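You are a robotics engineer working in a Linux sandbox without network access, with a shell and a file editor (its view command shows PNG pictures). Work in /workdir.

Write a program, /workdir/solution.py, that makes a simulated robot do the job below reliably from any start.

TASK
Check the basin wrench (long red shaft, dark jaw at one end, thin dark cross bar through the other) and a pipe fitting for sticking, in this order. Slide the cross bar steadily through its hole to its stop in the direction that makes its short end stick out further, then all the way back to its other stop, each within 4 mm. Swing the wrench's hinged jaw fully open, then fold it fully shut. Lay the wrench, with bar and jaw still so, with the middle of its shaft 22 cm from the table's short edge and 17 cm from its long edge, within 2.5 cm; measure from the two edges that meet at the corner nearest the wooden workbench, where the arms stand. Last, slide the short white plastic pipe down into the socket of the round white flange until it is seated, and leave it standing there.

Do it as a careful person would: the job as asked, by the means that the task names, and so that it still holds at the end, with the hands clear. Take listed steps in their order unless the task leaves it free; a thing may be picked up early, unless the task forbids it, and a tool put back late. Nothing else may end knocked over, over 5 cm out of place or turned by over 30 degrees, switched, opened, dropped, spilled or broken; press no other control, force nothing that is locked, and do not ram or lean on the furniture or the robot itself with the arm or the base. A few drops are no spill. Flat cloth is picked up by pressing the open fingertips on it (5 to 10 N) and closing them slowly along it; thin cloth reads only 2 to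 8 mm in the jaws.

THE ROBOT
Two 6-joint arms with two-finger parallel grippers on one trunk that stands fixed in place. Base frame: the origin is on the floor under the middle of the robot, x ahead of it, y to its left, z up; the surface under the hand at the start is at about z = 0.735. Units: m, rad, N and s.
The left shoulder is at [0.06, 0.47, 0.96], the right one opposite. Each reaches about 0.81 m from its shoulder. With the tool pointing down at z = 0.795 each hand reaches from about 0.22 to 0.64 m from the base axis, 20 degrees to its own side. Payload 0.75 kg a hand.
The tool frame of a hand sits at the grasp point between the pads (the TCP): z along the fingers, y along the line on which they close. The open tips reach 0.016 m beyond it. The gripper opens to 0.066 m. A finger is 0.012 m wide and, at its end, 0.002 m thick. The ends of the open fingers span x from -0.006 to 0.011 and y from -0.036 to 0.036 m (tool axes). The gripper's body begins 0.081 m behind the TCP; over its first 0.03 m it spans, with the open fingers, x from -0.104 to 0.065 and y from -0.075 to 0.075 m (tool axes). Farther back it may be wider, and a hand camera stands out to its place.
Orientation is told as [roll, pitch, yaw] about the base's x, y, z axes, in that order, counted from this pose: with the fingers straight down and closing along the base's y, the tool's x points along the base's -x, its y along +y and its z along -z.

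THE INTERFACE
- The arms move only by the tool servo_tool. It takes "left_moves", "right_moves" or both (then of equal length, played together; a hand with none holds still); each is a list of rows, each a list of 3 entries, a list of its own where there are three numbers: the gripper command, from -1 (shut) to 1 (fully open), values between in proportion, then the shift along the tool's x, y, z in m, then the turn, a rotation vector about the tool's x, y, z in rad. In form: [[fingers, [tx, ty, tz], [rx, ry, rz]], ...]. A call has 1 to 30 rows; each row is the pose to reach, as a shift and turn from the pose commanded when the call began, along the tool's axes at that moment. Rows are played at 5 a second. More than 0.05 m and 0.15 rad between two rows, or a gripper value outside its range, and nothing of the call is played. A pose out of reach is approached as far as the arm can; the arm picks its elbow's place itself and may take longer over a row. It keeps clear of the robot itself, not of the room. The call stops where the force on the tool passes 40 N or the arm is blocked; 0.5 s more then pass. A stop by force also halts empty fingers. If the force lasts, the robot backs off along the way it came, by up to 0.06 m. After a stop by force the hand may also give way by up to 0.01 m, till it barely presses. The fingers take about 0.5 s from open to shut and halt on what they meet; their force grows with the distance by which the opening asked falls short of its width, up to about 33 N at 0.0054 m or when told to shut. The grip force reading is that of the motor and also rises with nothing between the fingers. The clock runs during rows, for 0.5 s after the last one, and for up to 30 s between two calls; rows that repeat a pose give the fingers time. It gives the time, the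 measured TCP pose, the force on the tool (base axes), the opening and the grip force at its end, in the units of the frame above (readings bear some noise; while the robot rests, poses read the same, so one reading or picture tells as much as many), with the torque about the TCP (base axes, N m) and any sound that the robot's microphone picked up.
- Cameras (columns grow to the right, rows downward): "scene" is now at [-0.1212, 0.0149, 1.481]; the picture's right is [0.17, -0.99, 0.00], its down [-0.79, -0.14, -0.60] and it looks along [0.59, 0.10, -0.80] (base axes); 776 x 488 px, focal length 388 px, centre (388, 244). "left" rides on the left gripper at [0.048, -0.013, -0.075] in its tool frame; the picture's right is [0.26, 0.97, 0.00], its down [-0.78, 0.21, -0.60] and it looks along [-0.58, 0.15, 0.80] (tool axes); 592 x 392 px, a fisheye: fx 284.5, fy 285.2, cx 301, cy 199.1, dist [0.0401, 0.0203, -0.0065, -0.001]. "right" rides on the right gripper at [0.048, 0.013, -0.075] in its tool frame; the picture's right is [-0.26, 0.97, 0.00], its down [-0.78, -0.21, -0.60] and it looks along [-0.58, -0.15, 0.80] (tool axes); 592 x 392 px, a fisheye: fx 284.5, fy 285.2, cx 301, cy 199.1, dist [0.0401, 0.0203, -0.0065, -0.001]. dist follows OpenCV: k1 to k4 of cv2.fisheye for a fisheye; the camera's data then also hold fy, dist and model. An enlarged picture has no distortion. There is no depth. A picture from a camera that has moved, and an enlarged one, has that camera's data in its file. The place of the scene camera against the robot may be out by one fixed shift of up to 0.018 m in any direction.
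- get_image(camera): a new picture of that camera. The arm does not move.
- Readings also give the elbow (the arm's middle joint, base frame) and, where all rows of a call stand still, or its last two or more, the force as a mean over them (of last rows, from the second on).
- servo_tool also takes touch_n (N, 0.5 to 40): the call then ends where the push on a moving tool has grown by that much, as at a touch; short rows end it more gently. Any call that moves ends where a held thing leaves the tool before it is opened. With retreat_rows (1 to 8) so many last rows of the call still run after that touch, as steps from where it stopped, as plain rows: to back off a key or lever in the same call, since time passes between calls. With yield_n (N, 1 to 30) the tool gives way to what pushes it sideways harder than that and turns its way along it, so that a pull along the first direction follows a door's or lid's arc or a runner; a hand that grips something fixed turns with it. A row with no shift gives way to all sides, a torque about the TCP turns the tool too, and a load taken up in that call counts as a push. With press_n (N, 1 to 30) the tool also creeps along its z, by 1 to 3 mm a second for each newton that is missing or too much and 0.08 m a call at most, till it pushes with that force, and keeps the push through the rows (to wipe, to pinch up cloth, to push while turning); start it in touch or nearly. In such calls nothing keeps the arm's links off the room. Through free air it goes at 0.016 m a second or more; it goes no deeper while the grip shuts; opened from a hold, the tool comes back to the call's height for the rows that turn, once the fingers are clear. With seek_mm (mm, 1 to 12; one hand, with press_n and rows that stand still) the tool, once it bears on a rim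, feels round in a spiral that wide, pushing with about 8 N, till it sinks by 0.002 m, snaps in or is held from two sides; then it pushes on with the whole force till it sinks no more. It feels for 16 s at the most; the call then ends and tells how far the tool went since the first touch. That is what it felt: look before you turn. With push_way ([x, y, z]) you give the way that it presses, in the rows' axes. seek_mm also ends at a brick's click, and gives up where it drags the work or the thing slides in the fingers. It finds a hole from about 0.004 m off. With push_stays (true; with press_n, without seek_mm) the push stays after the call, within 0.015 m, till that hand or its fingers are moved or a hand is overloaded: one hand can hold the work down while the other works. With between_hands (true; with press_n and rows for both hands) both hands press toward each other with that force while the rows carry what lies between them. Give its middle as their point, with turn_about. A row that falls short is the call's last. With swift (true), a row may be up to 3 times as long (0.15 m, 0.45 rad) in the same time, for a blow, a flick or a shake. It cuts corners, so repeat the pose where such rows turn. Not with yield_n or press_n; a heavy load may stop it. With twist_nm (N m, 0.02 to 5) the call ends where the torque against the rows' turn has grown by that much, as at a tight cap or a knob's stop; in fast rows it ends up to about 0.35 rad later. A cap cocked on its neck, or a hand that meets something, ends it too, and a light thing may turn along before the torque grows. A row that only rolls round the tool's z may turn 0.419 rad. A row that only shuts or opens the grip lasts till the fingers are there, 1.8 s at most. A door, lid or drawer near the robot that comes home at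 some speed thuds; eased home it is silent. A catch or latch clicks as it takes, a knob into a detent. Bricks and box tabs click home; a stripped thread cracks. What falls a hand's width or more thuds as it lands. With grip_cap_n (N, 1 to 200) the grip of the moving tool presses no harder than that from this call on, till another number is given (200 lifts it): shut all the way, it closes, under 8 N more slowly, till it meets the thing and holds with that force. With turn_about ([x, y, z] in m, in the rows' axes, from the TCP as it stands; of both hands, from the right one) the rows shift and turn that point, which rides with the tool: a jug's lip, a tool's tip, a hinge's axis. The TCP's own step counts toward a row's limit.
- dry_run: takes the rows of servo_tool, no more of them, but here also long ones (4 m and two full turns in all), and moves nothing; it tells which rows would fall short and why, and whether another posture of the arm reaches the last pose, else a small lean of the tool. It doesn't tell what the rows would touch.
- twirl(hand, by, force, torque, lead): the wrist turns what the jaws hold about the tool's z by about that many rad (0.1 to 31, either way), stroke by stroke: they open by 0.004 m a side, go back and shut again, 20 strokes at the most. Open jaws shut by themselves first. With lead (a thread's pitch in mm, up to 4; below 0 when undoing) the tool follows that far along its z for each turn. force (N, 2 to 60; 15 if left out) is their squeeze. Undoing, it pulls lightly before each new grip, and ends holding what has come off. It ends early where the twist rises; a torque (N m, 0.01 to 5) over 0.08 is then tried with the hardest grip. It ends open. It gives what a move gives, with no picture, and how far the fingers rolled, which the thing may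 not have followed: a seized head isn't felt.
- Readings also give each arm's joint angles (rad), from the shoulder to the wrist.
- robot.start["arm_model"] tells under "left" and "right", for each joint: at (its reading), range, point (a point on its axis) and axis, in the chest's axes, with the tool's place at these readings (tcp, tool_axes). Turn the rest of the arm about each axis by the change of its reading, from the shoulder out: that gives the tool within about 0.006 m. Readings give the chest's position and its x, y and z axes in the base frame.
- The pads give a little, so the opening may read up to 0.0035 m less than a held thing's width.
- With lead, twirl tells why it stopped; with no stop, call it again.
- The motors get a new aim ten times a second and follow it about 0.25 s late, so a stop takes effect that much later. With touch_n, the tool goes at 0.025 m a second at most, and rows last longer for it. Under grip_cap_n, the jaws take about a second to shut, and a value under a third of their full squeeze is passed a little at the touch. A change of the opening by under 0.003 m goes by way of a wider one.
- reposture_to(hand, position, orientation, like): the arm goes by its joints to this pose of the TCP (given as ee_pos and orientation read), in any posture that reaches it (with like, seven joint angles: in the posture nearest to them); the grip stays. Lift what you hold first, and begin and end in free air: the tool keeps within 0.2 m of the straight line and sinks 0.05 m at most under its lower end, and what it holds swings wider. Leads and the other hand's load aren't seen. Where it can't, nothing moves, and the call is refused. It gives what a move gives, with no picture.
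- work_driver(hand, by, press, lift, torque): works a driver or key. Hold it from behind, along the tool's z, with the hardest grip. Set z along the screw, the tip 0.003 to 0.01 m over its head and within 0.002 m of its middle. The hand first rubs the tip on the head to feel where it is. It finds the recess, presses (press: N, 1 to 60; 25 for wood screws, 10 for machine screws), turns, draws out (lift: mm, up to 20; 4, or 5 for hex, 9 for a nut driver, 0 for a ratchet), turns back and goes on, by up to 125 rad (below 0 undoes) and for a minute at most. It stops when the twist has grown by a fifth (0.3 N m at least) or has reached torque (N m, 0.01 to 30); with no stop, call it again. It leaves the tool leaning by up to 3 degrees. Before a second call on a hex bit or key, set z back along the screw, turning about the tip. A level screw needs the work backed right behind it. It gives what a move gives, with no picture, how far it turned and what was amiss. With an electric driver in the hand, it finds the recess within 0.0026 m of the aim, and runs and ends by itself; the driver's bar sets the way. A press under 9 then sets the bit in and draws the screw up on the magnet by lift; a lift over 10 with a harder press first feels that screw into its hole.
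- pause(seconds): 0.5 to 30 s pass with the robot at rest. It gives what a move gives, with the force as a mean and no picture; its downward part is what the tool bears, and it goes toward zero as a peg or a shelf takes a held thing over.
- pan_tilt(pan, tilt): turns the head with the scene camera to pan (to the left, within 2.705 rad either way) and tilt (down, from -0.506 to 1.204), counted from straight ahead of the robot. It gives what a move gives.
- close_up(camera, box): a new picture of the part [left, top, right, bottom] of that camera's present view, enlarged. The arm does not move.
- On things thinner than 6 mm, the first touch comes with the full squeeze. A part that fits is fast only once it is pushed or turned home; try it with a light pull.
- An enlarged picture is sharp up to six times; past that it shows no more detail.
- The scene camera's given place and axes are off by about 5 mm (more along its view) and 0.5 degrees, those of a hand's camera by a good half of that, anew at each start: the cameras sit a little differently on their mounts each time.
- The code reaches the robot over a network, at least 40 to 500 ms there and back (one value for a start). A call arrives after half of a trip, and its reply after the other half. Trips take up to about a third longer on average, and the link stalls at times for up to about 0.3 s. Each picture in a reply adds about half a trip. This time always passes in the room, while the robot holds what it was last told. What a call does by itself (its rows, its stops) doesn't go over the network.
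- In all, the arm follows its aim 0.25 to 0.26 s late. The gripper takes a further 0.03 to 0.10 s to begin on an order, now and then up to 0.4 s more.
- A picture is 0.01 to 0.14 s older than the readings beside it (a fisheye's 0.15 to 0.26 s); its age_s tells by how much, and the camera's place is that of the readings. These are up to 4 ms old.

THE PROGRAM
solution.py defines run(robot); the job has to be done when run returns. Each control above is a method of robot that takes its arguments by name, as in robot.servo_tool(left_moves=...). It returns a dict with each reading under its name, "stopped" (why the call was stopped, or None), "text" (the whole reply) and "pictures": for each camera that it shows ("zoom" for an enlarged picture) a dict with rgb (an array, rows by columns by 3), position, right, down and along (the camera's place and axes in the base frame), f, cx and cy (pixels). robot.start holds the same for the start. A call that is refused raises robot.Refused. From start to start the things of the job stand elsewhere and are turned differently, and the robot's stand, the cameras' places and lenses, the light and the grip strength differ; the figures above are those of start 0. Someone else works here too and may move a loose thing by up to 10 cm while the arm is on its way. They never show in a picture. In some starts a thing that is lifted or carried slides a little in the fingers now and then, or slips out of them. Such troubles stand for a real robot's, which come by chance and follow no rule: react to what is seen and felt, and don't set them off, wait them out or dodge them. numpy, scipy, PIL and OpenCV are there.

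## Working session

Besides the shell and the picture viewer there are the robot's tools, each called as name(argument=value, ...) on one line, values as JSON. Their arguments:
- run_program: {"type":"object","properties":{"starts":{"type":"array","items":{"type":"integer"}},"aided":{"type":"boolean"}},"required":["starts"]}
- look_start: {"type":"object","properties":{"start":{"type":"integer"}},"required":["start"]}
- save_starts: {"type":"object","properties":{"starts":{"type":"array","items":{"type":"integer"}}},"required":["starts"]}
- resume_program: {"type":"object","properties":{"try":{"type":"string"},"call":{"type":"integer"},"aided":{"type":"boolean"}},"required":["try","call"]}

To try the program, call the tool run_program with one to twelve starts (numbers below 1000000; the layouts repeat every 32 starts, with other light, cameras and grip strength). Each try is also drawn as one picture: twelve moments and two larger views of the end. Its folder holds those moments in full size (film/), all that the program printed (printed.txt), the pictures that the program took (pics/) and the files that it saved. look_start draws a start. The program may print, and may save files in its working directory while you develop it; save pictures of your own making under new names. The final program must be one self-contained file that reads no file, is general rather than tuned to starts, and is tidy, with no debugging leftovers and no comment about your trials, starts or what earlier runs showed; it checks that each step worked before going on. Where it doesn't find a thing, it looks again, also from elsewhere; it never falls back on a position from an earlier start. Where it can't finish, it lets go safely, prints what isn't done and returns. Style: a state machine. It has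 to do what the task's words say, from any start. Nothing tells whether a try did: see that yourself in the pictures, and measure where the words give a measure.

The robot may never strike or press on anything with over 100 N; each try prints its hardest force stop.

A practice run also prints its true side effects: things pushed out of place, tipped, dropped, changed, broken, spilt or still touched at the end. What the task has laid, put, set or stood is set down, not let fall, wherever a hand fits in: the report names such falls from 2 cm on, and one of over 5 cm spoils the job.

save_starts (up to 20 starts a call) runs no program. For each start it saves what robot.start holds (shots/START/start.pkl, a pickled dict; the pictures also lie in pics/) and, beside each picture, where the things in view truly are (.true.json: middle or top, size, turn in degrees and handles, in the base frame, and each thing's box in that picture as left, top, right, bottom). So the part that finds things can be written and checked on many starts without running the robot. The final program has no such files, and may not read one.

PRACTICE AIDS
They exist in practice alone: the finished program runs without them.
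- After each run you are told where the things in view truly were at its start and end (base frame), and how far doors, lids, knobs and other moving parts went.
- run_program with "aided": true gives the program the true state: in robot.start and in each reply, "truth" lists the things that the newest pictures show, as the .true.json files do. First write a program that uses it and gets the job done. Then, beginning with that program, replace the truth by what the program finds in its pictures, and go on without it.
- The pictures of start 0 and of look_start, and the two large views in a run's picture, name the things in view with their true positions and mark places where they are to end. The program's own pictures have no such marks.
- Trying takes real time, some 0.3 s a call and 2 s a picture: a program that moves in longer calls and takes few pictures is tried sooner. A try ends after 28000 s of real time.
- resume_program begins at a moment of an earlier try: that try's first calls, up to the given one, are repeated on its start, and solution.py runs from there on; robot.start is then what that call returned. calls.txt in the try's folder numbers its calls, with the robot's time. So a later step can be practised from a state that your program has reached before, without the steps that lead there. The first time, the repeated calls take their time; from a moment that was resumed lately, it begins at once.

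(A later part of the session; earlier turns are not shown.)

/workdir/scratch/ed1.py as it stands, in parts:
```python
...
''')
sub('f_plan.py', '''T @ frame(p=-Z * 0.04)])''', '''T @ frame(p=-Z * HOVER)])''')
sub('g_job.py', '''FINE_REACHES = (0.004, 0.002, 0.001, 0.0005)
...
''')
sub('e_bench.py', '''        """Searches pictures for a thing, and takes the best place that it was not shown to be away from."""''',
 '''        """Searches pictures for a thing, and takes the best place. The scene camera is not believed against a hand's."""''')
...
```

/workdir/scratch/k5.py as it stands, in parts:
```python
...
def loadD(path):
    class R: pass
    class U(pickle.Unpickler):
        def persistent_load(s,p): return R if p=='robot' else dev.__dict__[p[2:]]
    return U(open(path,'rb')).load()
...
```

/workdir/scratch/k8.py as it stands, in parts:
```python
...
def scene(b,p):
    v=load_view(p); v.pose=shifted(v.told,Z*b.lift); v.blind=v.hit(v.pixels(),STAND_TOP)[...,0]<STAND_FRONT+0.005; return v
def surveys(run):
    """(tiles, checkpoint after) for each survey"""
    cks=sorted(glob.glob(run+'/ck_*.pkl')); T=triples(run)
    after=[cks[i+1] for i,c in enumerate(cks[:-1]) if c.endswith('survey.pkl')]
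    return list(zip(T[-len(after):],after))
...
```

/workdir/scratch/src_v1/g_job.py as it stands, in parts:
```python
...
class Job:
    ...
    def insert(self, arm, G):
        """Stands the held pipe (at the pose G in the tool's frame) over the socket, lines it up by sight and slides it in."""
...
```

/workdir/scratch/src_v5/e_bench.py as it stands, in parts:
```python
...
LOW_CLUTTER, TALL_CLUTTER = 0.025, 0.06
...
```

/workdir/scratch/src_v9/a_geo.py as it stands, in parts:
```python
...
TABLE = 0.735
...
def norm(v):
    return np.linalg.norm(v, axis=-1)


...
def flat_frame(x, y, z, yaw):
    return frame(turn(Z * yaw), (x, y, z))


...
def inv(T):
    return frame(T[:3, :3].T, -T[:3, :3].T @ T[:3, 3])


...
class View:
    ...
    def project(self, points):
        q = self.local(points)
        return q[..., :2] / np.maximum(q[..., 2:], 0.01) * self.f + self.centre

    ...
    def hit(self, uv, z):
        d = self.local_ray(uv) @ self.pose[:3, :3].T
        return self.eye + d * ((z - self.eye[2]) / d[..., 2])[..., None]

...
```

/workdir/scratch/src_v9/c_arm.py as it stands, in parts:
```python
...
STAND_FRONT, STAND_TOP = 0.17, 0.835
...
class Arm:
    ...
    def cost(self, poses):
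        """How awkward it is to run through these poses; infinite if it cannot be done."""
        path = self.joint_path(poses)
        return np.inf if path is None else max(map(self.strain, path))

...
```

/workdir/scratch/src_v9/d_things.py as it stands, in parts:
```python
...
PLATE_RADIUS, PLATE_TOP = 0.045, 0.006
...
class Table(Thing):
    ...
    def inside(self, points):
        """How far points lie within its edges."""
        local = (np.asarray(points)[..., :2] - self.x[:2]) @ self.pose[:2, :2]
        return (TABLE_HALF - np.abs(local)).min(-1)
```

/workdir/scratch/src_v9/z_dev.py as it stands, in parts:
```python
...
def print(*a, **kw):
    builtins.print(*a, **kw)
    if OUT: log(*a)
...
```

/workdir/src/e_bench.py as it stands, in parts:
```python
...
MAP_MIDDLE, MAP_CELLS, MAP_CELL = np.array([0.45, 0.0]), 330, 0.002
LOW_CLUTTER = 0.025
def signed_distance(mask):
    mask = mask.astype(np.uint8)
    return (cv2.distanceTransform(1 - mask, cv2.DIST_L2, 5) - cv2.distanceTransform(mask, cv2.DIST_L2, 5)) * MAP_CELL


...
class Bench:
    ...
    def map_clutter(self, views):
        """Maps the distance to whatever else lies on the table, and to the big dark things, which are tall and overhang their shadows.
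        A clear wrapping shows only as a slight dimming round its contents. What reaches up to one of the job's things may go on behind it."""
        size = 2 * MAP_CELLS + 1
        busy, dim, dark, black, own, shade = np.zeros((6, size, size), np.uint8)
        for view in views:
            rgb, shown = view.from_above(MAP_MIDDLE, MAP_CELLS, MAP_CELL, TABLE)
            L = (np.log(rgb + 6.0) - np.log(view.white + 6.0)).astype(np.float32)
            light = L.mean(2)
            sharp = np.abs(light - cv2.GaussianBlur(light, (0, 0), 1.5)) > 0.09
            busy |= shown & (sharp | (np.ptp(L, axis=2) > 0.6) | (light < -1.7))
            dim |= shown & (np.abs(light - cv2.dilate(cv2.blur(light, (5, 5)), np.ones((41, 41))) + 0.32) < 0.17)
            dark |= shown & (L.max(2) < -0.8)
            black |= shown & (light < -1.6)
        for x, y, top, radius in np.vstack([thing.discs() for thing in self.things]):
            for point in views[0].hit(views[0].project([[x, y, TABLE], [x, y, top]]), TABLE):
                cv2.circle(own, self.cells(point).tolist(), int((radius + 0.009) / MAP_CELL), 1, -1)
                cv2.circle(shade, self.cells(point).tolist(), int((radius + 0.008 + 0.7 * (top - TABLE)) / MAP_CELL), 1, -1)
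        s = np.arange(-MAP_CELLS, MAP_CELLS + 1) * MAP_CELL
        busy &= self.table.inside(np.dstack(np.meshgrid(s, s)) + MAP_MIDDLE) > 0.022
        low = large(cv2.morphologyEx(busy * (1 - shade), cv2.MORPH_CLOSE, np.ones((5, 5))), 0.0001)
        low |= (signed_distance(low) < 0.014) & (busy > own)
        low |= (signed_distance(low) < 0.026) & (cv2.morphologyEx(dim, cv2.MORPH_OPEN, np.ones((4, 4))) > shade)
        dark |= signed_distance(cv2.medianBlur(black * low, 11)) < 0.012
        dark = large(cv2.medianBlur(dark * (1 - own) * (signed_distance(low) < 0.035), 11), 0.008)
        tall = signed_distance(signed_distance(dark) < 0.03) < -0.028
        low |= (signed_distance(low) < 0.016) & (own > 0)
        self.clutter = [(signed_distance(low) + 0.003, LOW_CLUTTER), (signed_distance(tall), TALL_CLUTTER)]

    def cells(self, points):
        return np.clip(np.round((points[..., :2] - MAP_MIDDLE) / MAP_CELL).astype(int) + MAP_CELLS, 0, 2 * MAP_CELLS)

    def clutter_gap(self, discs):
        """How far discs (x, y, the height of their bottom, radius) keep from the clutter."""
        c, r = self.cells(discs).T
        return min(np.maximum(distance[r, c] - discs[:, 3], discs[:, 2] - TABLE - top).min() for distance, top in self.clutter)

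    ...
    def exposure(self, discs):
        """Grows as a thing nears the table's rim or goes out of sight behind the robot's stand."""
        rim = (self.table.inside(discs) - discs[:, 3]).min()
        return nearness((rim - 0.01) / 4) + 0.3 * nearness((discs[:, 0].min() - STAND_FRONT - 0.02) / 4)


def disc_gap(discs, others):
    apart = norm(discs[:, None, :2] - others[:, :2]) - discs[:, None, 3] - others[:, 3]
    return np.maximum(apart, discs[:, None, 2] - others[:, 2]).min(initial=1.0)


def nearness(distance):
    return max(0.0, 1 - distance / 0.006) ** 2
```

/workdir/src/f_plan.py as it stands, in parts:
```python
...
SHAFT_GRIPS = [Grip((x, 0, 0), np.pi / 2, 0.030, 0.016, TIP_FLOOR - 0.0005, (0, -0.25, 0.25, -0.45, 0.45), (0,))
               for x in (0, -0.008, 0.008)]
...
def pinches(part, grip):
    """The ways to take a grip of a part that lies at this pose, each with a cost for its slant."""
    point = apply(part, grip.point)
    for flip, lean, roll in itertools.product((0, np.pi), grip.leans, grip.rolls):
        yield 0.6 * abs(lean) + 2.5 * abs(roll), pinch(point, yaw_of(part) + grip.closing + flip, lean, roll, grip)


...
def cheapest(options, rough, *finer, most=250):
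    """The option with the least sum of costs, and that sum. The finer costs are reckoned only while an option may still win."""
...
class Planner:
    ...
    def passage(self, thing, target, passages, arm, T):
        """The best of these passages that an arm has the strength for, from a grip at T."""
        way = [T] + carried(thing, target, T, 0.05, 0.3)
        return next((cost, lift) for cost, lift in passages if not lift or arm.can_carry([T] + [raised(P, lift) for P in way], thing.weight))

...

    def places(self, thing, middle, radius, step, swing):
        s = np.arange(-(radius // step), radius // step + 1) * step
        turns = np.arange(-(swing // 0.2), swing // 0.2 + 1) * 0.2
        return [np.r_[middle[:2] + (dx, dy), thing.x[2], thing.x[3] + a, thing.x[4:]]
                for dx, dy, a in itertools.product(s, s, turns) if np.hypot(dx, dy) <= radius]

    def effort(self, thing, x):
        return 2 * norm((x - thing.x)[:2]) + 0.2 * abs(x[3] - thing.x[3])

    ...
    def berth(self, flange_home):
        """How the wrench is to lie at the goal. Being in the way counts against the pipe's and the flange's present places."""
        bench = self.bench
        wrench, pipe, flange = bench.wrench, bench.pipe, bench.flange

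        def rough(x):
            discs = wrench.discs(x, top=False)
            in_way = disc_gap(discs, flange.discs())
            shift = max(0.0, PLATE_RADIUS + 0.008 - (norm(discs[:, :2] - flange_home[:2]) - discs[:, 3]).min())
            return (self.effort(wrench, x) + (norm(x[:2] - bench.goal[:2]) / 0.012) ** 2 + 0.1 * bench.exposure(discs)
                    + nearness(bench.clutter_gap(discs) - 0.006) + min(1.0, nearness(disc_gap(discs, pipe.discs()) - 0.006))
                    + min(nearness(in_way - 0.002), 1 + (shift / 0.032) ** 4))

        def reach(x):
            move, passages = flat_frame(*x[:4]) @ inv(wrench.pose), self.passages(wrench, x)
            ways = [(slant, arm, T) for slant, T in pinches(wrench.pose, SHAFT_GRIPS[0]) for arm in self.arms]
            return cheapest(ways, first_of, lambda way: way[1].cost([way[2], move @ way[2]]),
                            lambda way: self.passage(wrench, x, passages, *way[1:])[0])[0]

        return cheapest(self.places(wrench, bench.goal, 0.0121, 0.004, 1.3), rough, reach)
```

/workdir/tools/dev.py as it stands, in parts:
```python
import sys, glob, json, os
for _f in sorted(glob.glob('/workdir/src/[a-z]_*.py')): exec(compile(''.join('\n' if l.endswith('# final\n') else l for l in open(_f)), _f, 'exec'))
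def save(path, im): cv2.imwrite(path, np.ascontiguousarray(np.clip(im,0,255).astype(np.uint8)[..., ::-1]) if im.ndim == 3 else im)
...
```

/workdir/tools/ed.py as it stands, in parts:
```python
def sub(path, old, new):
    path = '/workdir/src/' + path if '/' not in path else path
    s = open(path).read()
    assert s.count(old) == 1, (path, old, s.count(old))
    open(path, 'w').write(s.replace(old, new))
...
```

View /workdir/scratch/a.png

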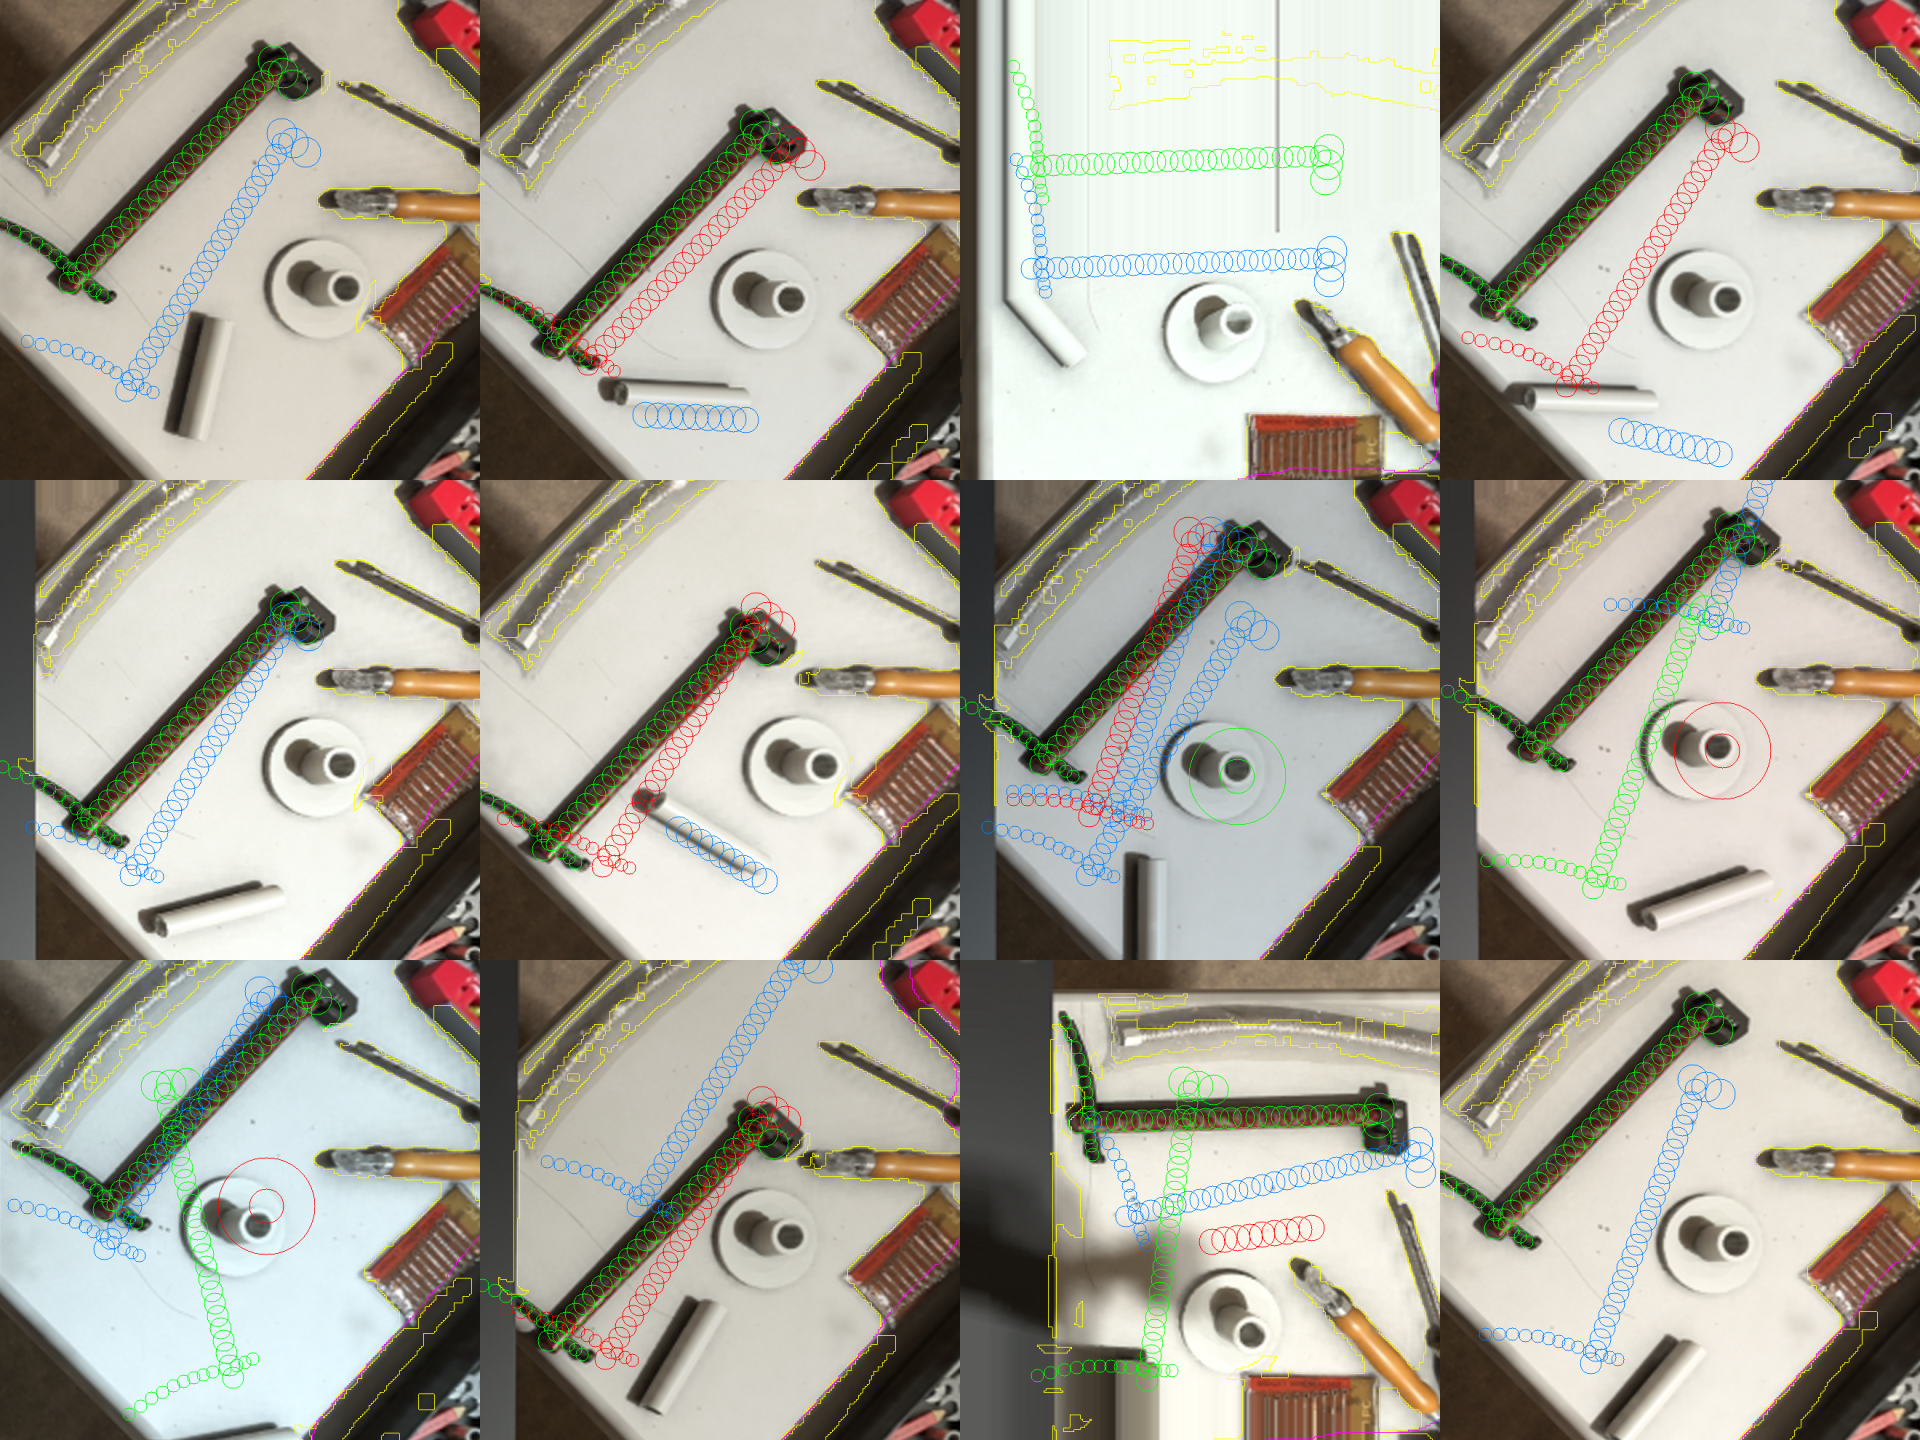

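View /workdir/scratch/o.png

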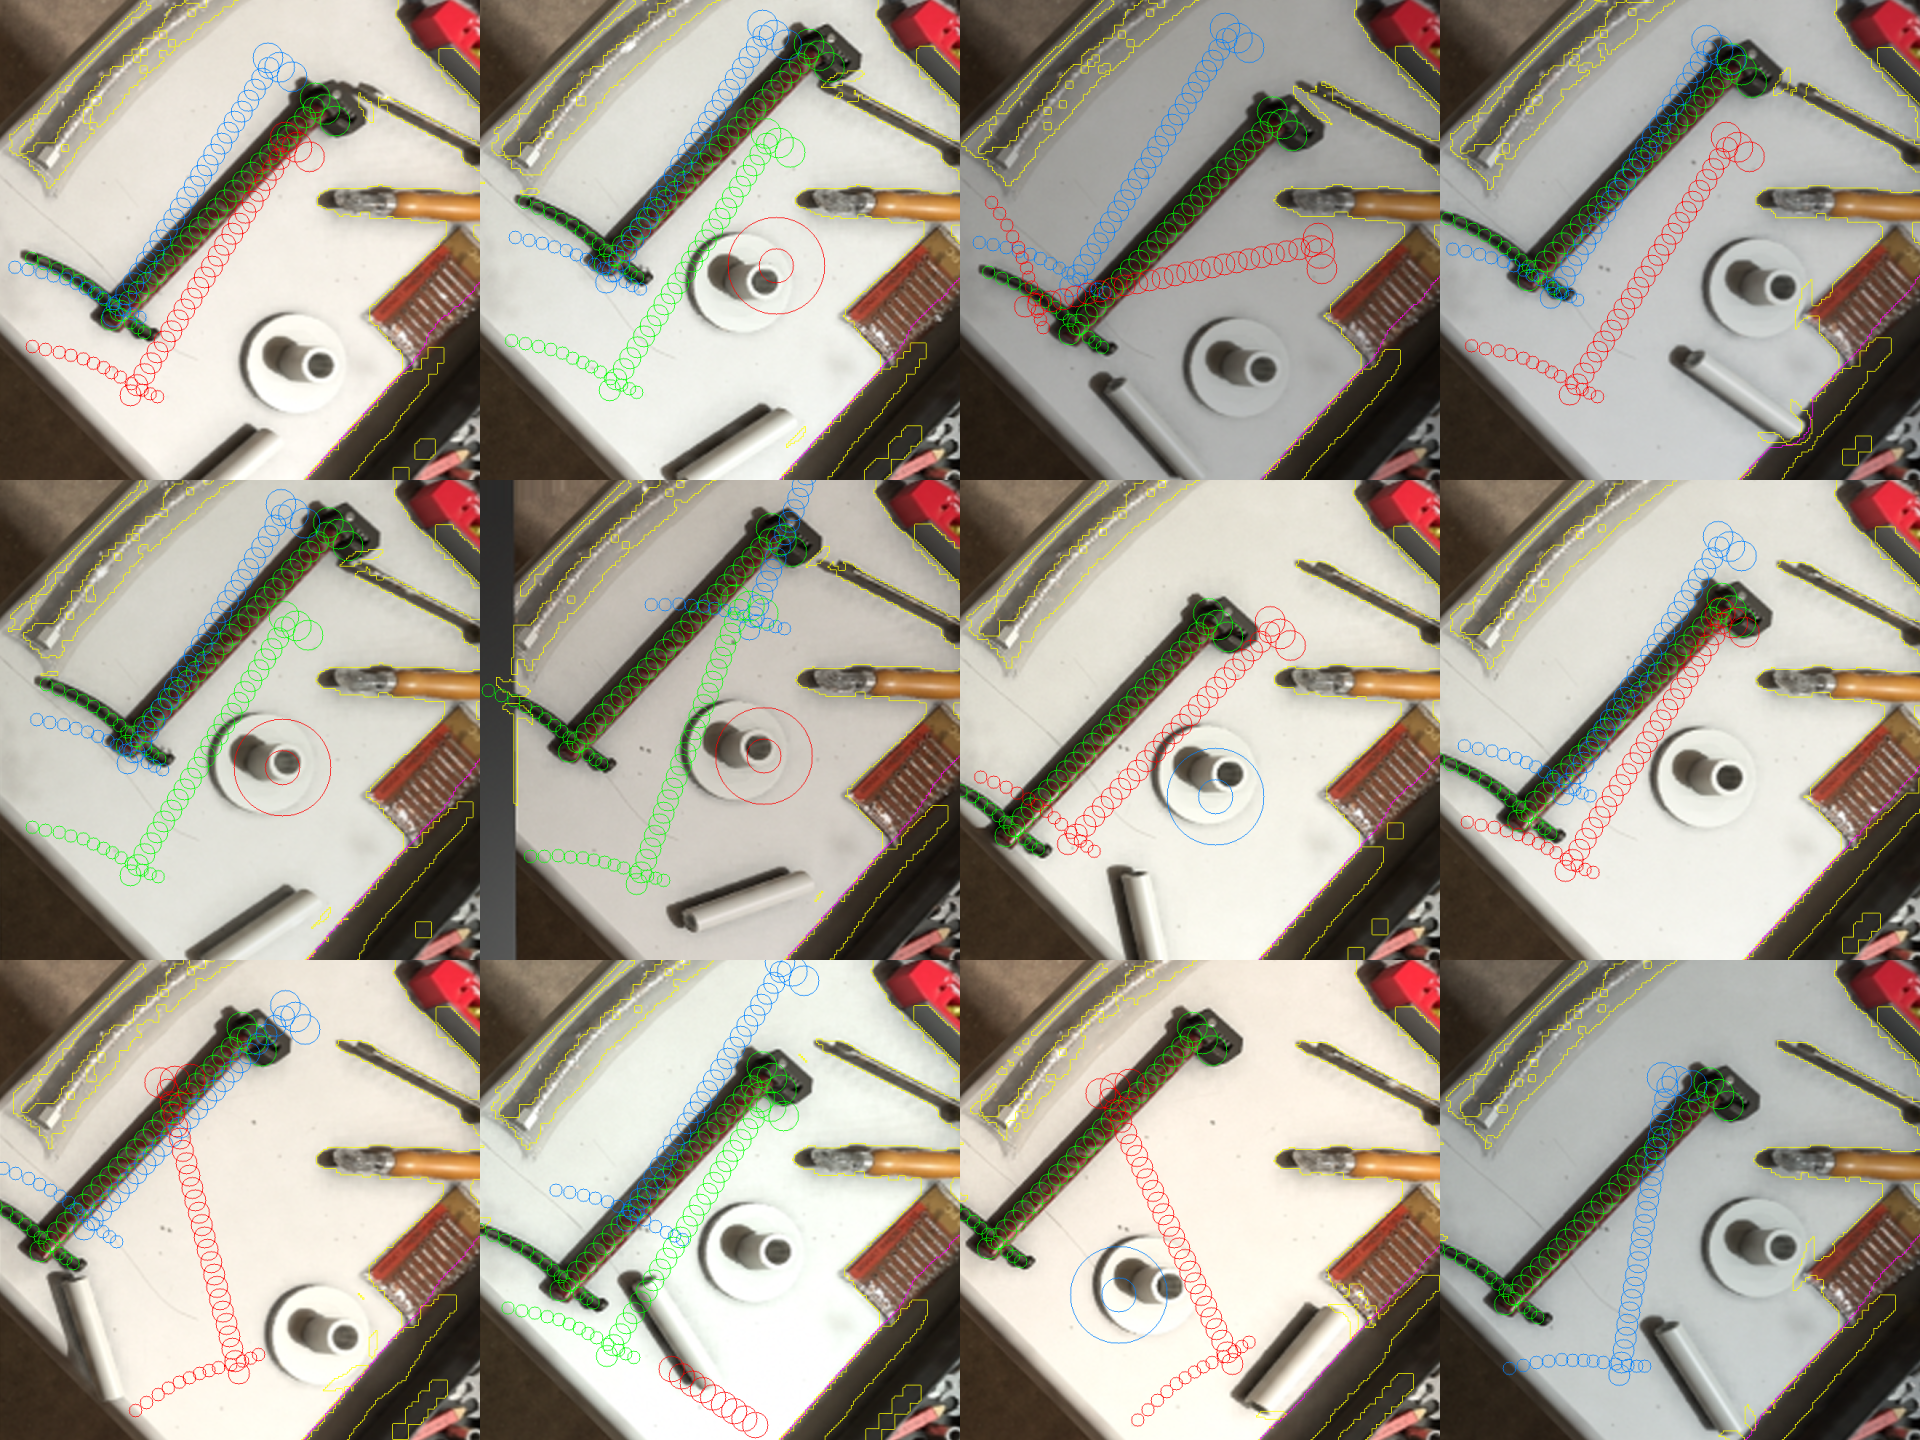

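```bash
cd /workdir && python3 - <<'E'
import sys; sys.path.insert(0,'tools')
from ed import *
sub('e_bench.py','''        busy &= self.table.inside(np.dstack(np.meshgrid(s, s)) + MAP_MIDDLE) > 0.022
''','''        places = np.dstack([*np.meshgrid(s + MAP_MIDDLE[0], s + MAP_MIDDLE[1]), np.full(own.shape, TABLE)])
        busy &= (self.table.inside(places) > 0.022) & (views[0].hit(views[0].project(places), STAND_TOP)[..., 0] > STAND_FRONT + 0.028)
''')
E
sed -i "s#glob.glob('/workdir/src/\[a-z\]_\*.py')#glob.glob(os.environ.get('SRC','/workdir/src')+'/[a-z]_*.py')#" tools/dev.py
A="054_start219 054_start216 054_start212 055_start223 046_start88 048_start98 057_start241 054_start200 054_start207 054_start213 054_start214 054_start215"; B="054_start217 054_start218 054_start220 054_start221 055_start222 055_start224 055_start225 055_start226 055_start227 055_start228 055_start229 055_start230"
(python3 scratch/k9.py scratch/o.png $A $B > scratch/a.txt 2>&1 & SRC=/workdir/scratch/src_v9 python3 scratch/k9.py scratch/a.png $A $B > scratch/b.txt 2>&1; wait); paste -d'\n' scratch/b.txt scratch/a.txt | sed 's/pass /p/g; s/lift /L/g; s/start//'
```

```text
219 out 0.18 back 0.22 jaw 0.16 <b 1.03l p1.00 L0 d -20,0,0> berth 0.67 (0,0) y57 gap 20 <b 0.36l p0.00 L18 d 16,-53,11> pipe 1.82
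219 out 0.24 back 0.29 <b 1.03l p1.00 L0 d -20,20,11> jaw 4.19->0.00 berth 0.67 (0,0) y57 gap 20 <b 0.36l p0.00 L18 d 16,-73,0> pipe 1.82
216 out 0.19 back 0.16 jaw 0.25 berth 2.01 (0,0) y68 gap 44 <f 0.36l p0.00 L18 d 31,24,0> <b 0.23l p0.00 L18 d -16,-102,22> pipe 1.83
216 <b 0.00l p0.60 L46 d -39,0,0> out 5.64->0.11 back 0.09 jaw 0.00 berth 1.98 (0,4) y57 gap 23 <f 0.42l p0.00 L18 d 35,16,0> <b 0.34l p0.00 L18 d 23,-98,11> pipe 1.77
212 <b 1.06l p1.00 L0 d -20,59,11> out 7.58->0.24 back 0.50 jaw 0.09 berth 1.24 (0,0) y11 gap 5 <b 0.28l p0.60 L46 d 17,-99,-45> pipe 0.51
212 <b 1.06l p1.00 L0 d -39,20,0> out 7.79->0.06 back 0.10 jaw 0.02 berth 1.50 (0,-4) y11 gap 9 <b 0.32l p0.60 L46 d 37,-63,-34> pipe 0.51
223 out 0.14 back 0.12 jaw 0.02 berth 0.70 (0,0) y57 gap 19 <b 0.31l p0.00 L18 d 17,-88,11> pipe 1.30
223 out 0.67 back 0.66 <b 0.00l p0.00 L18 d 0,0,11> jaw 2.47->0.00 berth 0.66 (0,0) y57 gap 19 <b 0.31l p0.00 L18 d 17,-88,0> pipe 1.30
88 out 0.19 back 0.16 jaw 0.41 berth 1.94 (0,0) y104 gap 28 <f 0.36l p0.00 L18 d 20,16,0> <b 0.25l p0.00 L18 d -17,-102,57> pipe 1.67
88 <b 0.00l p0.60 L46 d -39,0,0> out 5.64->0.11 back 0.14 jaw 0.00 berth 1.91 (0,0) y58 gap 21 <f 0.46l p0.00 L18 d 20,-4,0> <b 0.36l p0.00 L18 d 22,-102,11> pipe 1.53
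98 out 0.27 back 0.00 jaw 0.00 berth 2.47 (-4,4) y58 gap 11 <f 0.20l p0.00 L18 d 24,-11,0> <b 0.03l p0.60 L46 d 13,-93,11> pipe 0.75
98 <b 0.00l p0.25 L18 d 0,0,11> out 1.81->0.04 back 0.01 jaw 0.11 berth 1.94 (-4,4) y58 gap 24 <f 0.20l p0.00 L18 d 24,-11,0> <b 0.03l p0.00 L18 d 13,-93,0> pipe 0.75
241 out 0.00 back 0.10 jaw 0.09 berth 2.53 (0,8) y46 gap 3 <f 0.49l p0.00 L18 d 24,-12,0> <b 0.50l p0.12 L18 d 57,-11,0> pipe 0.86
241 out 0.00 back 0.10 jaw 0.09 berth 3.28 (0,12) y46 gap 7 <f 0.48l p0.00 L18 d 12,-20,0> <b 0.45l p0.00 L18 d 57,-7,0> pipe 0.85
200 out 0.00 back 0.01 jaw 0.12 <b 1.01l p1.00 L0 d 0,19,0> berth 1.01 (-4,4) y57 gap 25 <b 1.88l p0.00 L18 d 22,-50,11> pipe 0.45
200 out 0.00 back 0.01 jaw 0.12 <b 1.01l p1.00 L0 d 20,40,11> berth 1.00 (-4,4) y57 gap 25 <b 1.88l p0.00 L18 d 2,-70,0> pipe 4.50
207 <b 0.00l p0.02 L18 d 39,20,0> out 6.11->0.17 back 0.11 jaw 0.04 berth 1.64 (-4,0) y104 gap 26 <b 0.16l p0.60 L46 d 18,-99,57> pipe 0.50
207 <b 0.00l p0.02 L18 d 39,20,0> out 6.11->0.17 back 0.11 jaw 0.09 berth 1.64 (-4,0) y104 gap 26 <b 0.16l p0.60 L46 d 18,-99,57> pipe 0.50
213 out 1.13 back 0.50 jaw 0.12 berth 2.38 (-4,0) y58 gap 20 <w 0.10r p0.00 L18 d 39,-60,22> <b 0.62l p0.00 L18 d 21,-43,11> pipe 0.48
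213 out 1.13 back 0.43 <b 0.00l p0.00 L18 d 0,40,11> jaw 7.77->0.00 berth 2.42 (-4,0) y58 gap 20 <w 0.10r p0.00 L18 d 39,-60,22> <b 0.62l p0.00 L18 d 21,-83,0> pipe 0.48
214 out 0.11 back 0.20 jaw 0.00 berth 2.30 (0,0) y11 gap 7 <f 0.22r p0.00 L18 d 0,-24,0> <b 0.28l p0.60 L46 d 72,-81,-34> pipe 2.24
214 out 0.11 back 0.20 jaw 0.00 berth 2.48 (4,0) y114 gap 20 <f 0.22r p0.00 L18 d -24,-8,0> <b 0.16l p0.60 L46 d 76,-81,68> pipe 3.59
215 out 0.00 back 0.00 jaw 0.14 <b 1.04l p1.00 L0 d 39,40,22> berth 0.84 (0,0) y69 gap 45 <b 0.41l p0.00 L18 d -1,-70,0> pipe 1.66
215 out 0.00 back 0.00 jaw 0.14 <b 1.04l p1.00 L0 d 0,40,0> berth 0.94 (0,0) y69 gap 45 <b 0.41l p0.00 L18 d 38,-70,22> pipe 1.66
217 out 0.13 back 0.13 jaw 0.00 berth 0.82 (-4,4) y57 gap 26 <b 0.23l p0.00 L18 d 31,-82,11> pipe 1.15
217 out 0.14 back 0.14 jaw 1.39 berth 0.82 (-4,4) y57 gap 26 <b 0.23l p0.00 L18 d 31,-82,11> pipe 1.15
218 <b 1.02l p1.00 L0 d 20,40,11> out 2.07->0.54 back 0.42 jaw 0.01 berth 2.26 (0,0) y58 gap 20 <w 0.10r p0.00 L18 d 39,-40,0> <b 0.41l p0.00 L18 d 12,-67,0> pipe 0.62
218 <b 1.02l p1.00 L0 d 0,20,-11> out 2.07->0.06 back 0.13 jaw 0.22 berth 2.32 (0,0) y58 gap 20 <w 0.10r p0.00 L18 d 39,-40,0> <b 0.41l p0.00 L18 d 32,-47,22> pipe 0.62
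220 out 0.15 back 0.11 jaw 0.15 berth 1.39 (8,8) y2 gap 8 <b 0.08l p0.00 L18 d 2,-93,0> pipe 1.56
220 out 0.15 back 0.11 jaw 0.15 berth 1.64 (8,8) y2 gap 8 <b 0.08l p0.00 L18 d 2,-93,0> pipe 1.56
221 out 0.07 back 0.11 jaw 0.00 berth 2.22 (0,12) y46 gap 7 <w 0.06r p0.00 L18 d 60,-20,-11> <b 1.99l p0.01 L18 d 51,-50,0> pipe 0.47
221 out 0.07 back 0.11 jaw 0.00 berth 2.74 (-4,8) y57 gap 28 <w 0.06r p0.00 L18 d 80,-40,-11> <b 1.83l p0.00 L18 d 47,-54,11> pipe 0.47
222 out 0.10 back 0.28 jaw 0.00 berth 0.29 (0,0) y57 gap 20 <b 0.00l p0.00 L18 d 22,-27,11> pipe 0.86
222 out 0.10 back 0.28 jaw 0.00 berth 0.29 (0,0) y57 gap 20 <b 0.00l p0.00 L18 d 22,-27,11> pipe 0.86
224 out 0.00 back 0.00 jaw 0.12 berth 3.33 (-8,8) y46 gap 4 <w 0.42l p0.00 L18 d 20,0,0> <b 1.18l p1.01 L0 d 33,0,0> pipe 0.47
224 out 1.45 back 1.45 <b 1.03l p1.00 L0 d 0,60,0> jaw 2.41->0.00 berth 2.18 (0,0) y115 gap 15 <w 0.38l p0.00 L18 d -60,0,11> <b 0.17l p0.60 L46 d 41,-67,68> pipe 0.44
225 out 0.20 back 0.24 jaw 0.00 berth 2.25 (-4,0) y58 gap 14 <f 0.23l p0.00 L18 d 24,-4,0> <b 0.05l p0.60 L46 d 21,-86,11> pipe 0.54
225 out 0.70 back 0.92 <b 0.00l p0.60 L46 d 20,-19,22> jaw 3.47->0.00 berth 1.72 (-4,0) y58 gap 20 <f 0.23l p0.00 L18 d 24,-4,0> <b 0.05l p0.00 L18 d 1,-66,-11> pipe 0.54
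226 out 0.34 back 0.00 jaw 0.00 berth 2.54 (-4,4) y58 gap 9 <f 0.19l p0.00 L18 d 28,-8,0> <b 0.01l p0.60 L46 d 14,-93,11> pipe 0.76
226 <b 0.00l p0.03 L18 d 0,0,11> out 2.80->0.04 back 0.01 jaw 0.06 berth 2.01 (-4,4) y58 gap 26 <f 0.19l p0.00 L18 d 28,-8,0> <b 0.01l p0.00 L18 d 14,-93,0> pipe 0.76
227 out 0.21 back 0.20 jaw 0.14 berth 3.60 (-8,0) y92 gap 39 <f 0.28l p0.00 L18 d 36,8,0> <b 0.28l p0.00 L18 d -4,-116,45> pipe 0.94
227 <b 0.00l p0.41 L18 d -20,-19,11> out 4.04->0.21 back 0.19 jaw 0.14 berth 3.37 (-8,-4) y103 gap 26 <f 0.23l p0.00 L18 d 32,19,0> <b 0.23l p0.00 L18 d 15,-100,45> pipe 1.07
228 out 0.00 back 0.11 jaw 0.00 berth 0.66 (0,0) y57 gap 21 <b 0.03l p0.36 L18 d 34,4,11> pipe 0.80
228 <b 0.00l p0.41 L18 d 20,100,11> out 2.21->0.05 back 0.01 jaw 0.14 berth 0.45 (0,4) y57 gap 11 <b 0.03l p0.00 L18 d 14,-91,0> pipe 0.76
229 <b 0.00r p0.00 L18 d 39,-60,11> out 3.83->0.00 back 0.00 <b 0.00r p0.00 L18 d -39,40,-11> jaw 2.04->0.79 berth 2.33 (4,-4) y70 gap 4 <w 0.77r p0.60 L46 d 180,140,0> <b 5.01r p0.60 L46 d -47,-88,68> pipe 0.75
229 out 0.43 back 0.82 jaw 1.09 berth 1.15 (4,0) y13 gap 25 <b 0.00r p0.54 L18 d -47,-104,11> pipe 2.86
230 out 0.44 back 0.09 jaw 0.00 berth 1.77 (-4,4) y69 gap 51 <b 1.80l p0.60 L46 d 43,-94,22> pipe 1.76
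230 out 0.10 back 0.09 jaw 0.00 berth 1.17 (-4,4) y69 gap 51 <b 1.80l p0.00 L18 d 43,-94,22> pipe 1.76
```

```bash
cd /workdir && python3 - <<'E'
import sys; sys.path.insert(0,'tools')
from ed import *
sub('e_bench.py','''What reaches up to one of the job's things may go on behind it."""''','''What reaches up to the wrench may go on behind it."""''')
sub('e_bench.py','''        busy, dim, dark, black, own, shade = np.zeros((6, size, size), np.uint8)
''','''        busy, dim, dark, black = np.zeros((4, size, size), np.uint8)
''')
sub('e_bench.py','''        for x, y, top, radius in np.vstack([thing.discs() for thing in self.things]):
            for point in views[0].hit(views[0].project([[x, y, TABLE], [x, y, top]]), TABLE):
                cv2.circle(own, self.cells(point).tolist(), int((radius + 0.009) / MAP_CELL), 1, -1)
                cv2.circle(shade, self.cells(point).tolist(), int((radius + 0.008 + 0.7 * (top - TABLE)) / MAP_CELL), 1, -1)
''','''        own, shade = self.covered(views[0], self.things), self.covered(views[0], self.things, 0.7)
''')
sub('e_bench.py','''        low |= (signed_distance(low) < 0.016) & (own > 0)
        self.clutter = [(signed_distance(low) + 0.003, LOW_CLUTTER), (signed_distance(tall), TALL_CLUTTER)]
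''','''        low |= (signed_distance(low) < 0.016) & (self.covered(views[0], [self.wrench]) > 0)
        self.clutter = [(signed_distance(low) + 0.003, LOW_CLUTTER), (signed_distance(tall), TALL_CLUTTER)]

    def covered(self, view, things, shadow=0.0):
        """A map of what things hide from a view, with shadows that are so long for their height."""
        mask = np.zeros((2 * MAP_CELLS + 1,) * 2, np.uint8)
        for x, y, top, radius in np.vstack([thing.discs() for thing in things]):
            for point in view.hit(view.project([[x, y, TABLE], [x, y, top]]), TABLE):
                cv2.circle(mask, self.cells(point).tolist(), int((radius + 0.009 + shadow * (top - TABLE)) / MAP_CELL), 1, -1)
        return mask
''')
E
cat > scratch/k10.py <<'E'
import sys; sys.path.insert(0,'tools'); sys.path.insert(0,'scratch')
from k8 import *
dev.log=lambda *a: None
run=glob.glob('runs/057_start241')[0]
ps,ck=surveys(run)[0]; job=loadD(glob.glob(run+'/ck_103*')[0])['job']; j0=loadD(ck)['job']; j0.bench.map_clutter([scene(j0.bench,q) for q in ps])
bench=job.bench; bench.clutter=j0.bench.clutter; p=job.planner; wrench,pipe,flange=job.wrench,job.pipe,job.flange; flange_home=job.flange_home
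for yaw in (40,46,52,57,63,69,80,100):
  for off in ((0,0),(-6,6)):
    x=np.r_[bench.goal[:2]+np.array(off)/1000,wrench.x[2],np.radians(yaw),wrench.x[4:]]
    discs=wrench.discs(x,top=False); in_way=disc_gap(discs,flange.discs())
    shift=max(0.0,PLATE_RADIUS+0.008-(norm(discs[:,:2]-flange_home[:2])-discs[:,3]).min())
    move,passages=flat_frame(*x[:4])@inv(wrench.pose),p.passages(wrench,x)
    ways=[(s,a,T) for s,T in pinches(wrench.pose,SHAFT_GRIPS[0]) for a in p.arms]
    r=cheapest(ways,first_of,lambda w:w[1].cost([w[2],move@w[2]]),lambda w:p.passage(wrench,x,passages,*w[1:])[0])[0]
    print(yaw,off,'eff %.2f exp %.2f clut %.0f pipe %.2f flange %.2f reach %.2f'%(p.effort(wrench,x),0.1*bench.exposure(discs),bench.clutter_gap(discs)*1000,min(1.0,nearness(disc_gap(discs,pipe.discs())-0.006)),min(nearness(in_way-0.002),1+(shift/0.032)**4),r),[(round(float(a),2),b) for a,b in passages])
E
python3 scratch/k10.py
```

```text
40 (0, 0) eff 0.15 exp 0.01 clut -19 pipe 0.00 flange 1.46 reach 1.08 [(0.6, 0.046), (6.24, 0.018), (20.79, 0)]
40 (-6, 6) eff 0.13 exp 0.01 clut -15 pipe 0.00 flange 1.10 reach 0.89 [(0.6, 0.046), (6.24, 0.018), (14.16, 0)]
46 (0, 0) eff 0.13 exp 0.04 clut -7 pipe 0.00 flange 1.42 reach 1.07 [(0.6, 0.046), (2.46, 0.018), (14.46, 0)]
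46 (-6, 6) eff 0.11 exp 0.04 clut -1 pipe 0.00 flange 1.08 reach 0.88 [(0.6, 0.046), (0.72, 0.018), (8.03, 0)]
52 (0, 0) eff 0.15 exp 0.10 clut 6 pipe 0.54 flange 1.37 reach 0.55 [(0.11, 0.018), (0.6, 0.046), (12.11, 0)]
52 (-6, 6) eff 0.13 exp 0.10 clut 14 pipe 0.00 flange 1.07 reach 0.38 [(0.11, 0.018), (0.6, 0.046), (6.83, 0)]
57 (0, 0) eff 0.16 exp 0.17 clut 17 pipe 1.00 flange 1.36 reach 0.96 [(0.6, 0.046), (2.31, 0.018), (12.11, 0)]
57 (-6, 6) eff 0.15 exp 0.17 clut 24 pipe 1.00 flange 1.07 reach 0.38 [(0.11, 0.018), (0.6, 0.046), (6.98, 0)]
63 (0, 0) eff 0.18 exp 0.24 clut 31 pipe 1.00 flange 1.39 reach 0.89 [(0.6, 0.046), (8.31, 0.018), (14.28, 0)]
63 (-6, 6) eff 0.17 exp 0.24 clut 39 pipe 1.00 flange 1.08 reach 0.82 [(0.6, 0.046), (4.97, 0.018), (7.4, 0)]
69 (0, 0) eff 0.21 exp 0.30 clut 44 pipe 1.00 flange 1.42 reach 0.85 [(0.6, 0.046), (8.31, 0.018), (13.96, 0)]
69 (-6, 6) eff 0.19 exp 0.30 clut 52 pipe 1.00 flange 1.10 reach 0.79 [(0.6, 0.046), (8.31, 0.018), (9.46, 0)]
80 (0, 0) eff 0.24 exp 0.35 clut 65 pipe 1.00 flange 1.60 reach 0.79 [(0.6, 0.046), (8.31, 0.018), (17.23, 0)]
80 (-6, 6) eff 0.23 exp 0.35 clut 57 pipe 1.00 flange 1.19 reach 0.76 [(0.6, 0.046), (8.31, 0.018), (14.64, 0)]
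100 (0, 0) eff 0.31 exp 0.20 clut 33 pipe 1.00 flange 2.49 reach 0.75 [(0.6, 0.046), (8.31, 0.018), (15.22, 0)]
100 (-6, 6) eff 0.30 exp 0.20 clut 25 pipe 1.00 flange 1.80 reach 0.75 [(0.6, 0.046), (8.31, 0.018), (17.51, 0)]
```

```bash
cd /workdir && python3 - <<'E'
import sys; sys.path.insert(0,'tools')
from ed import *
sub('f_plan.py','''    def places(self, thing, middle, radius, step, swing):
        s = np.arange(-(radius // step), radius // step + 1) * step
        turns = np.arange(-(swing // 0.2), swing // 0.2 + 1) * 0.2
''','''    def places(self, thing, middle, radius, step, swing, turn_step=0.2):
        s = np.arange(-(radius // step), radius // step + 1) * step
        turns = np.arange(-(swing // turn_step), swing // turn_step + 1) * turn_step
''')
sub('f_plan.py','0.0121, 0.004, 1.3)','0.0121, 0.004, 1.3, 0.1)')
E
A="054_start219 054_start216 054_start212 055_start223 046_start88 048_start98 057_start241 054_start200 054_start207 054_start213 054_start214 054_start215"; B="054_start217 054_start218 054_start220 054_start221 055_start222 055_start224 055_start225 055_start226 055_start227 055_start228 055_start229 055_start230 055_start231"
time (python3 scratch/k9.py scratch/o.png $A > scratch/a.txt 2>&1 & python3 scratch/k9.py scratch/a.png $B > scratch/b.txt 2>&1; wait); cat scratch/a.txt scratch/b.txt | sed 's/pass /p/g; s/lift /L/g; s/start//'; tools/build.sh
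```

```text
219 out 0.24 back 0.29 <b 1.03l p1.00 L0 d -20,20,11> jaw 4.19->0.00 berth 0.67 (0,0) y57 gap 20 <b 0.36l p0.00 L18 d 16,-73,0> pipe 1.82
216 <b 0.00l p0.60 L46 d -39,0,0> out 5.64->0.11 back 0.09 jaw 0.00 berth 1.98 (0,4) y57 gap 23 <f 0.42l p0.00 L18 d 35,16,0> <b 0.34l p0.00 L18 d 23,-98,11> pipe 1.77
212 <b 1.06l p1.00 L0 d -39,20,0> out 7.79->0.06 back 0.10 jaw 0.02 berth 1.50 (0,-4) y11 gap 9 <b 0.32l p0.60 L46 d 37,-63,-34> pipe 0.51
223 out 0.67 back 0.66 <b 0.00l p0.00 L18 d 0,0,11> jaw 2.47->0.00 berth 0.66 (0,0) y57 gap 19 <b 0.31l p0.00 L18 d 17,-88,0> pipe 1.30
88 <b 0.00l p0.60 L46 d -39,0,0> out 5.64->0.11 back 0.14 jaw 0.00 berth 1.90 (0,4) y52 gap 12 <f 0.48l p0.00 L18 d 12,-16,0> <b 0.44l p0.00 L18 d 22,-98,5> pipe 1.53
98 <b 0.00l p0.25 L18 d 0,0,11> out 1.81->0.04 back 0.01 jaw 0.11 berth 1.94 (-4,4) y58 gap 24 <f 0.20l p0.00 L18 d 24,-11,0> <b 0.03l p0.00 L18 d 13,-93,0> pipe 0.75
241 out 0.00 back 0.10 jaw 0.09 berth 2.05 (-4,4) y52 gap 10 <f 0.49l p0.00 L18 d 24,-12,0> <b 0.45l p0.00 L18 d 53,-15,5> pipe 0.87
200 out 0.00 back 0.01 jaw 0.12 <b 1.01l p1.00 L0 d 20,40,11> berth 0.96 (-4,4) y63 gap 39 <b 1.83l p0.00 L18 d 2,-70,5> pipe 0.54
207 <b 0.00l p0.02 L18 d 39,20,0> out 6.11->0.17 back 0.11 jaw 0.09 berth 1.63 (4,0) y98 gap 40 <b 0.18l p0.60 L46 d 26,-99,51> pipe 0.50
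213 out 1.13 back 0.43 <b 0.00l p0.00 L18 d 0,40,11> jaw 7.77->0.00 berth 2.42 (-4,0) y58 gap 20 <w 0.10r p0.00 L18 d 39,-60,22> <b 0.62l p0.00 L18 d 21,-83,0> pipe 0.48
214 out 0.11 back 0.20 jaw 0.00 berth 2.48 (4,0) y114 gap 20 <f 0.22r p0.00 L18 d -24,-8,0> <b 0.16l p0.60 L46 d 76,-81,68> pipe 3.59
215 out 0.00 back 0.00 jaw 0.14 <b 1.04l p1.00 L0 d 0,40,0> berth 0.93 (0,0) y74 gap 57 <b 0.34l p0.00 L18 d 38,-70,28> pipe 1.66
217 out 0.14 back 0.14 jaw 1.39 berth 0.64 (0,4) y51 gap 12 <b 0.27l p0.00 L18 d 35,-82,5> pipe 0.97
218 <b 1.02l p1.00 L0 d 0,20,-11> out 2.07->0.06 back 0.13 jaw 0.22 berth 2.31 (0,0) y98 gap 36 <w 0.15r p0.00 L18 d -39,60,80> <b 0.25l p0.60 L46 d 32,-47,63> pipe 0.46
220 out 0.15 back 0.11 jaw 0.15 berth 1.64 (8,8) y2 gap 8 <b 0.08l p0.00 L18 d 2,-93,0> pipe 1.56
221 out 0.07 back 0.11 jaw 0.00 berth 2.69 (-4,8) y52 gap 16 <w 0.06r p0.00 L18 d 80,-40,-11> <b 1.89l p0.00 L18 d 47,-54,5> pipe 0.47
222 out 0.10 back 0.28 jaw 0.00 berth 0.28 (0,4) y52 gap 12 <b 0.00l p0.00 L18 d 22,-23,5> pipe 0.86
224 out 1.45 back 1.45 <b 1.03l p1.00 L0 d 0,60,0> jaw 2.41->0.00 berth 2.18 (0,0) y115 gap 15 <w 0.38l p0.00 L18 d -60,0,11> <b 0.17l p0.60 L46 d 41,-67,68> pipe 0.44
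225 out 0.70 back 0.92 <b 0.00l p0.60 L46 d 20,-19,22> jaw 3.47->0.00 berth 1.69 (0,4) y52 gap 10 <f 0.23l p0.00 L18 d 28,0,0> <b 0.03l p0.00 L18 d 5,-62,-17> pipe 0.54
226 <b 0.00l p0.03 L18 d 0,0,11> out 2.80->0.04 back 0.01 jaw 0.06 berth 2.01 (-4,4) y58 gap 26 <f 0.19l p0.00 L18 d 28,-8,0> <b 0.01l p0.00 L18 d 14,-93,0> pipe 0.76
227 <b 0.00l p0.41 L18 d -20,-19,11> out 4.04->0.21 back 0.19 jaw 0.14 berth 3.36 (-8,-4) y109 gap 17 <f 0.23l p0.00 L18 d 32,19,0> <b 0.27l p0.00 L18 d 15,-100,51> pipe 1.07
228 <b 0.00l p0.41 L18 d 20,100,11> out 2.21->0.05 back 0.01 jaw 0.14 berth 0.45 (0,4) y57 gap 11 <b 0.03l p0.00 L18 d 14,-91,0> pipe 0.76
229 out 0.43 back 0.82 jaw 1.09 berth 0.71 (4,0) y7 gap 13 <b 0.00r p0.21 L18 d -47,-104,5> pipe 2.86
230 out 0.10 back 0.09 jaw 0.00 berth 1.17 (-4,4) y69 gap 51 <b 1.80l p0.00 L18 d 43,-94,22> pipe 1.76
231 out 0.00 back 0.10 jaw 0.06 berth 1.95 (0,4) y58 gap 23 <f 0.48l p0.00 L18 d 16,-16,0> <b 0.61l p0.00 L18 d 62,-16,11> pipe 0.45
real	2m3.762s
user	3m44.138s
sys	0m3.947s
```

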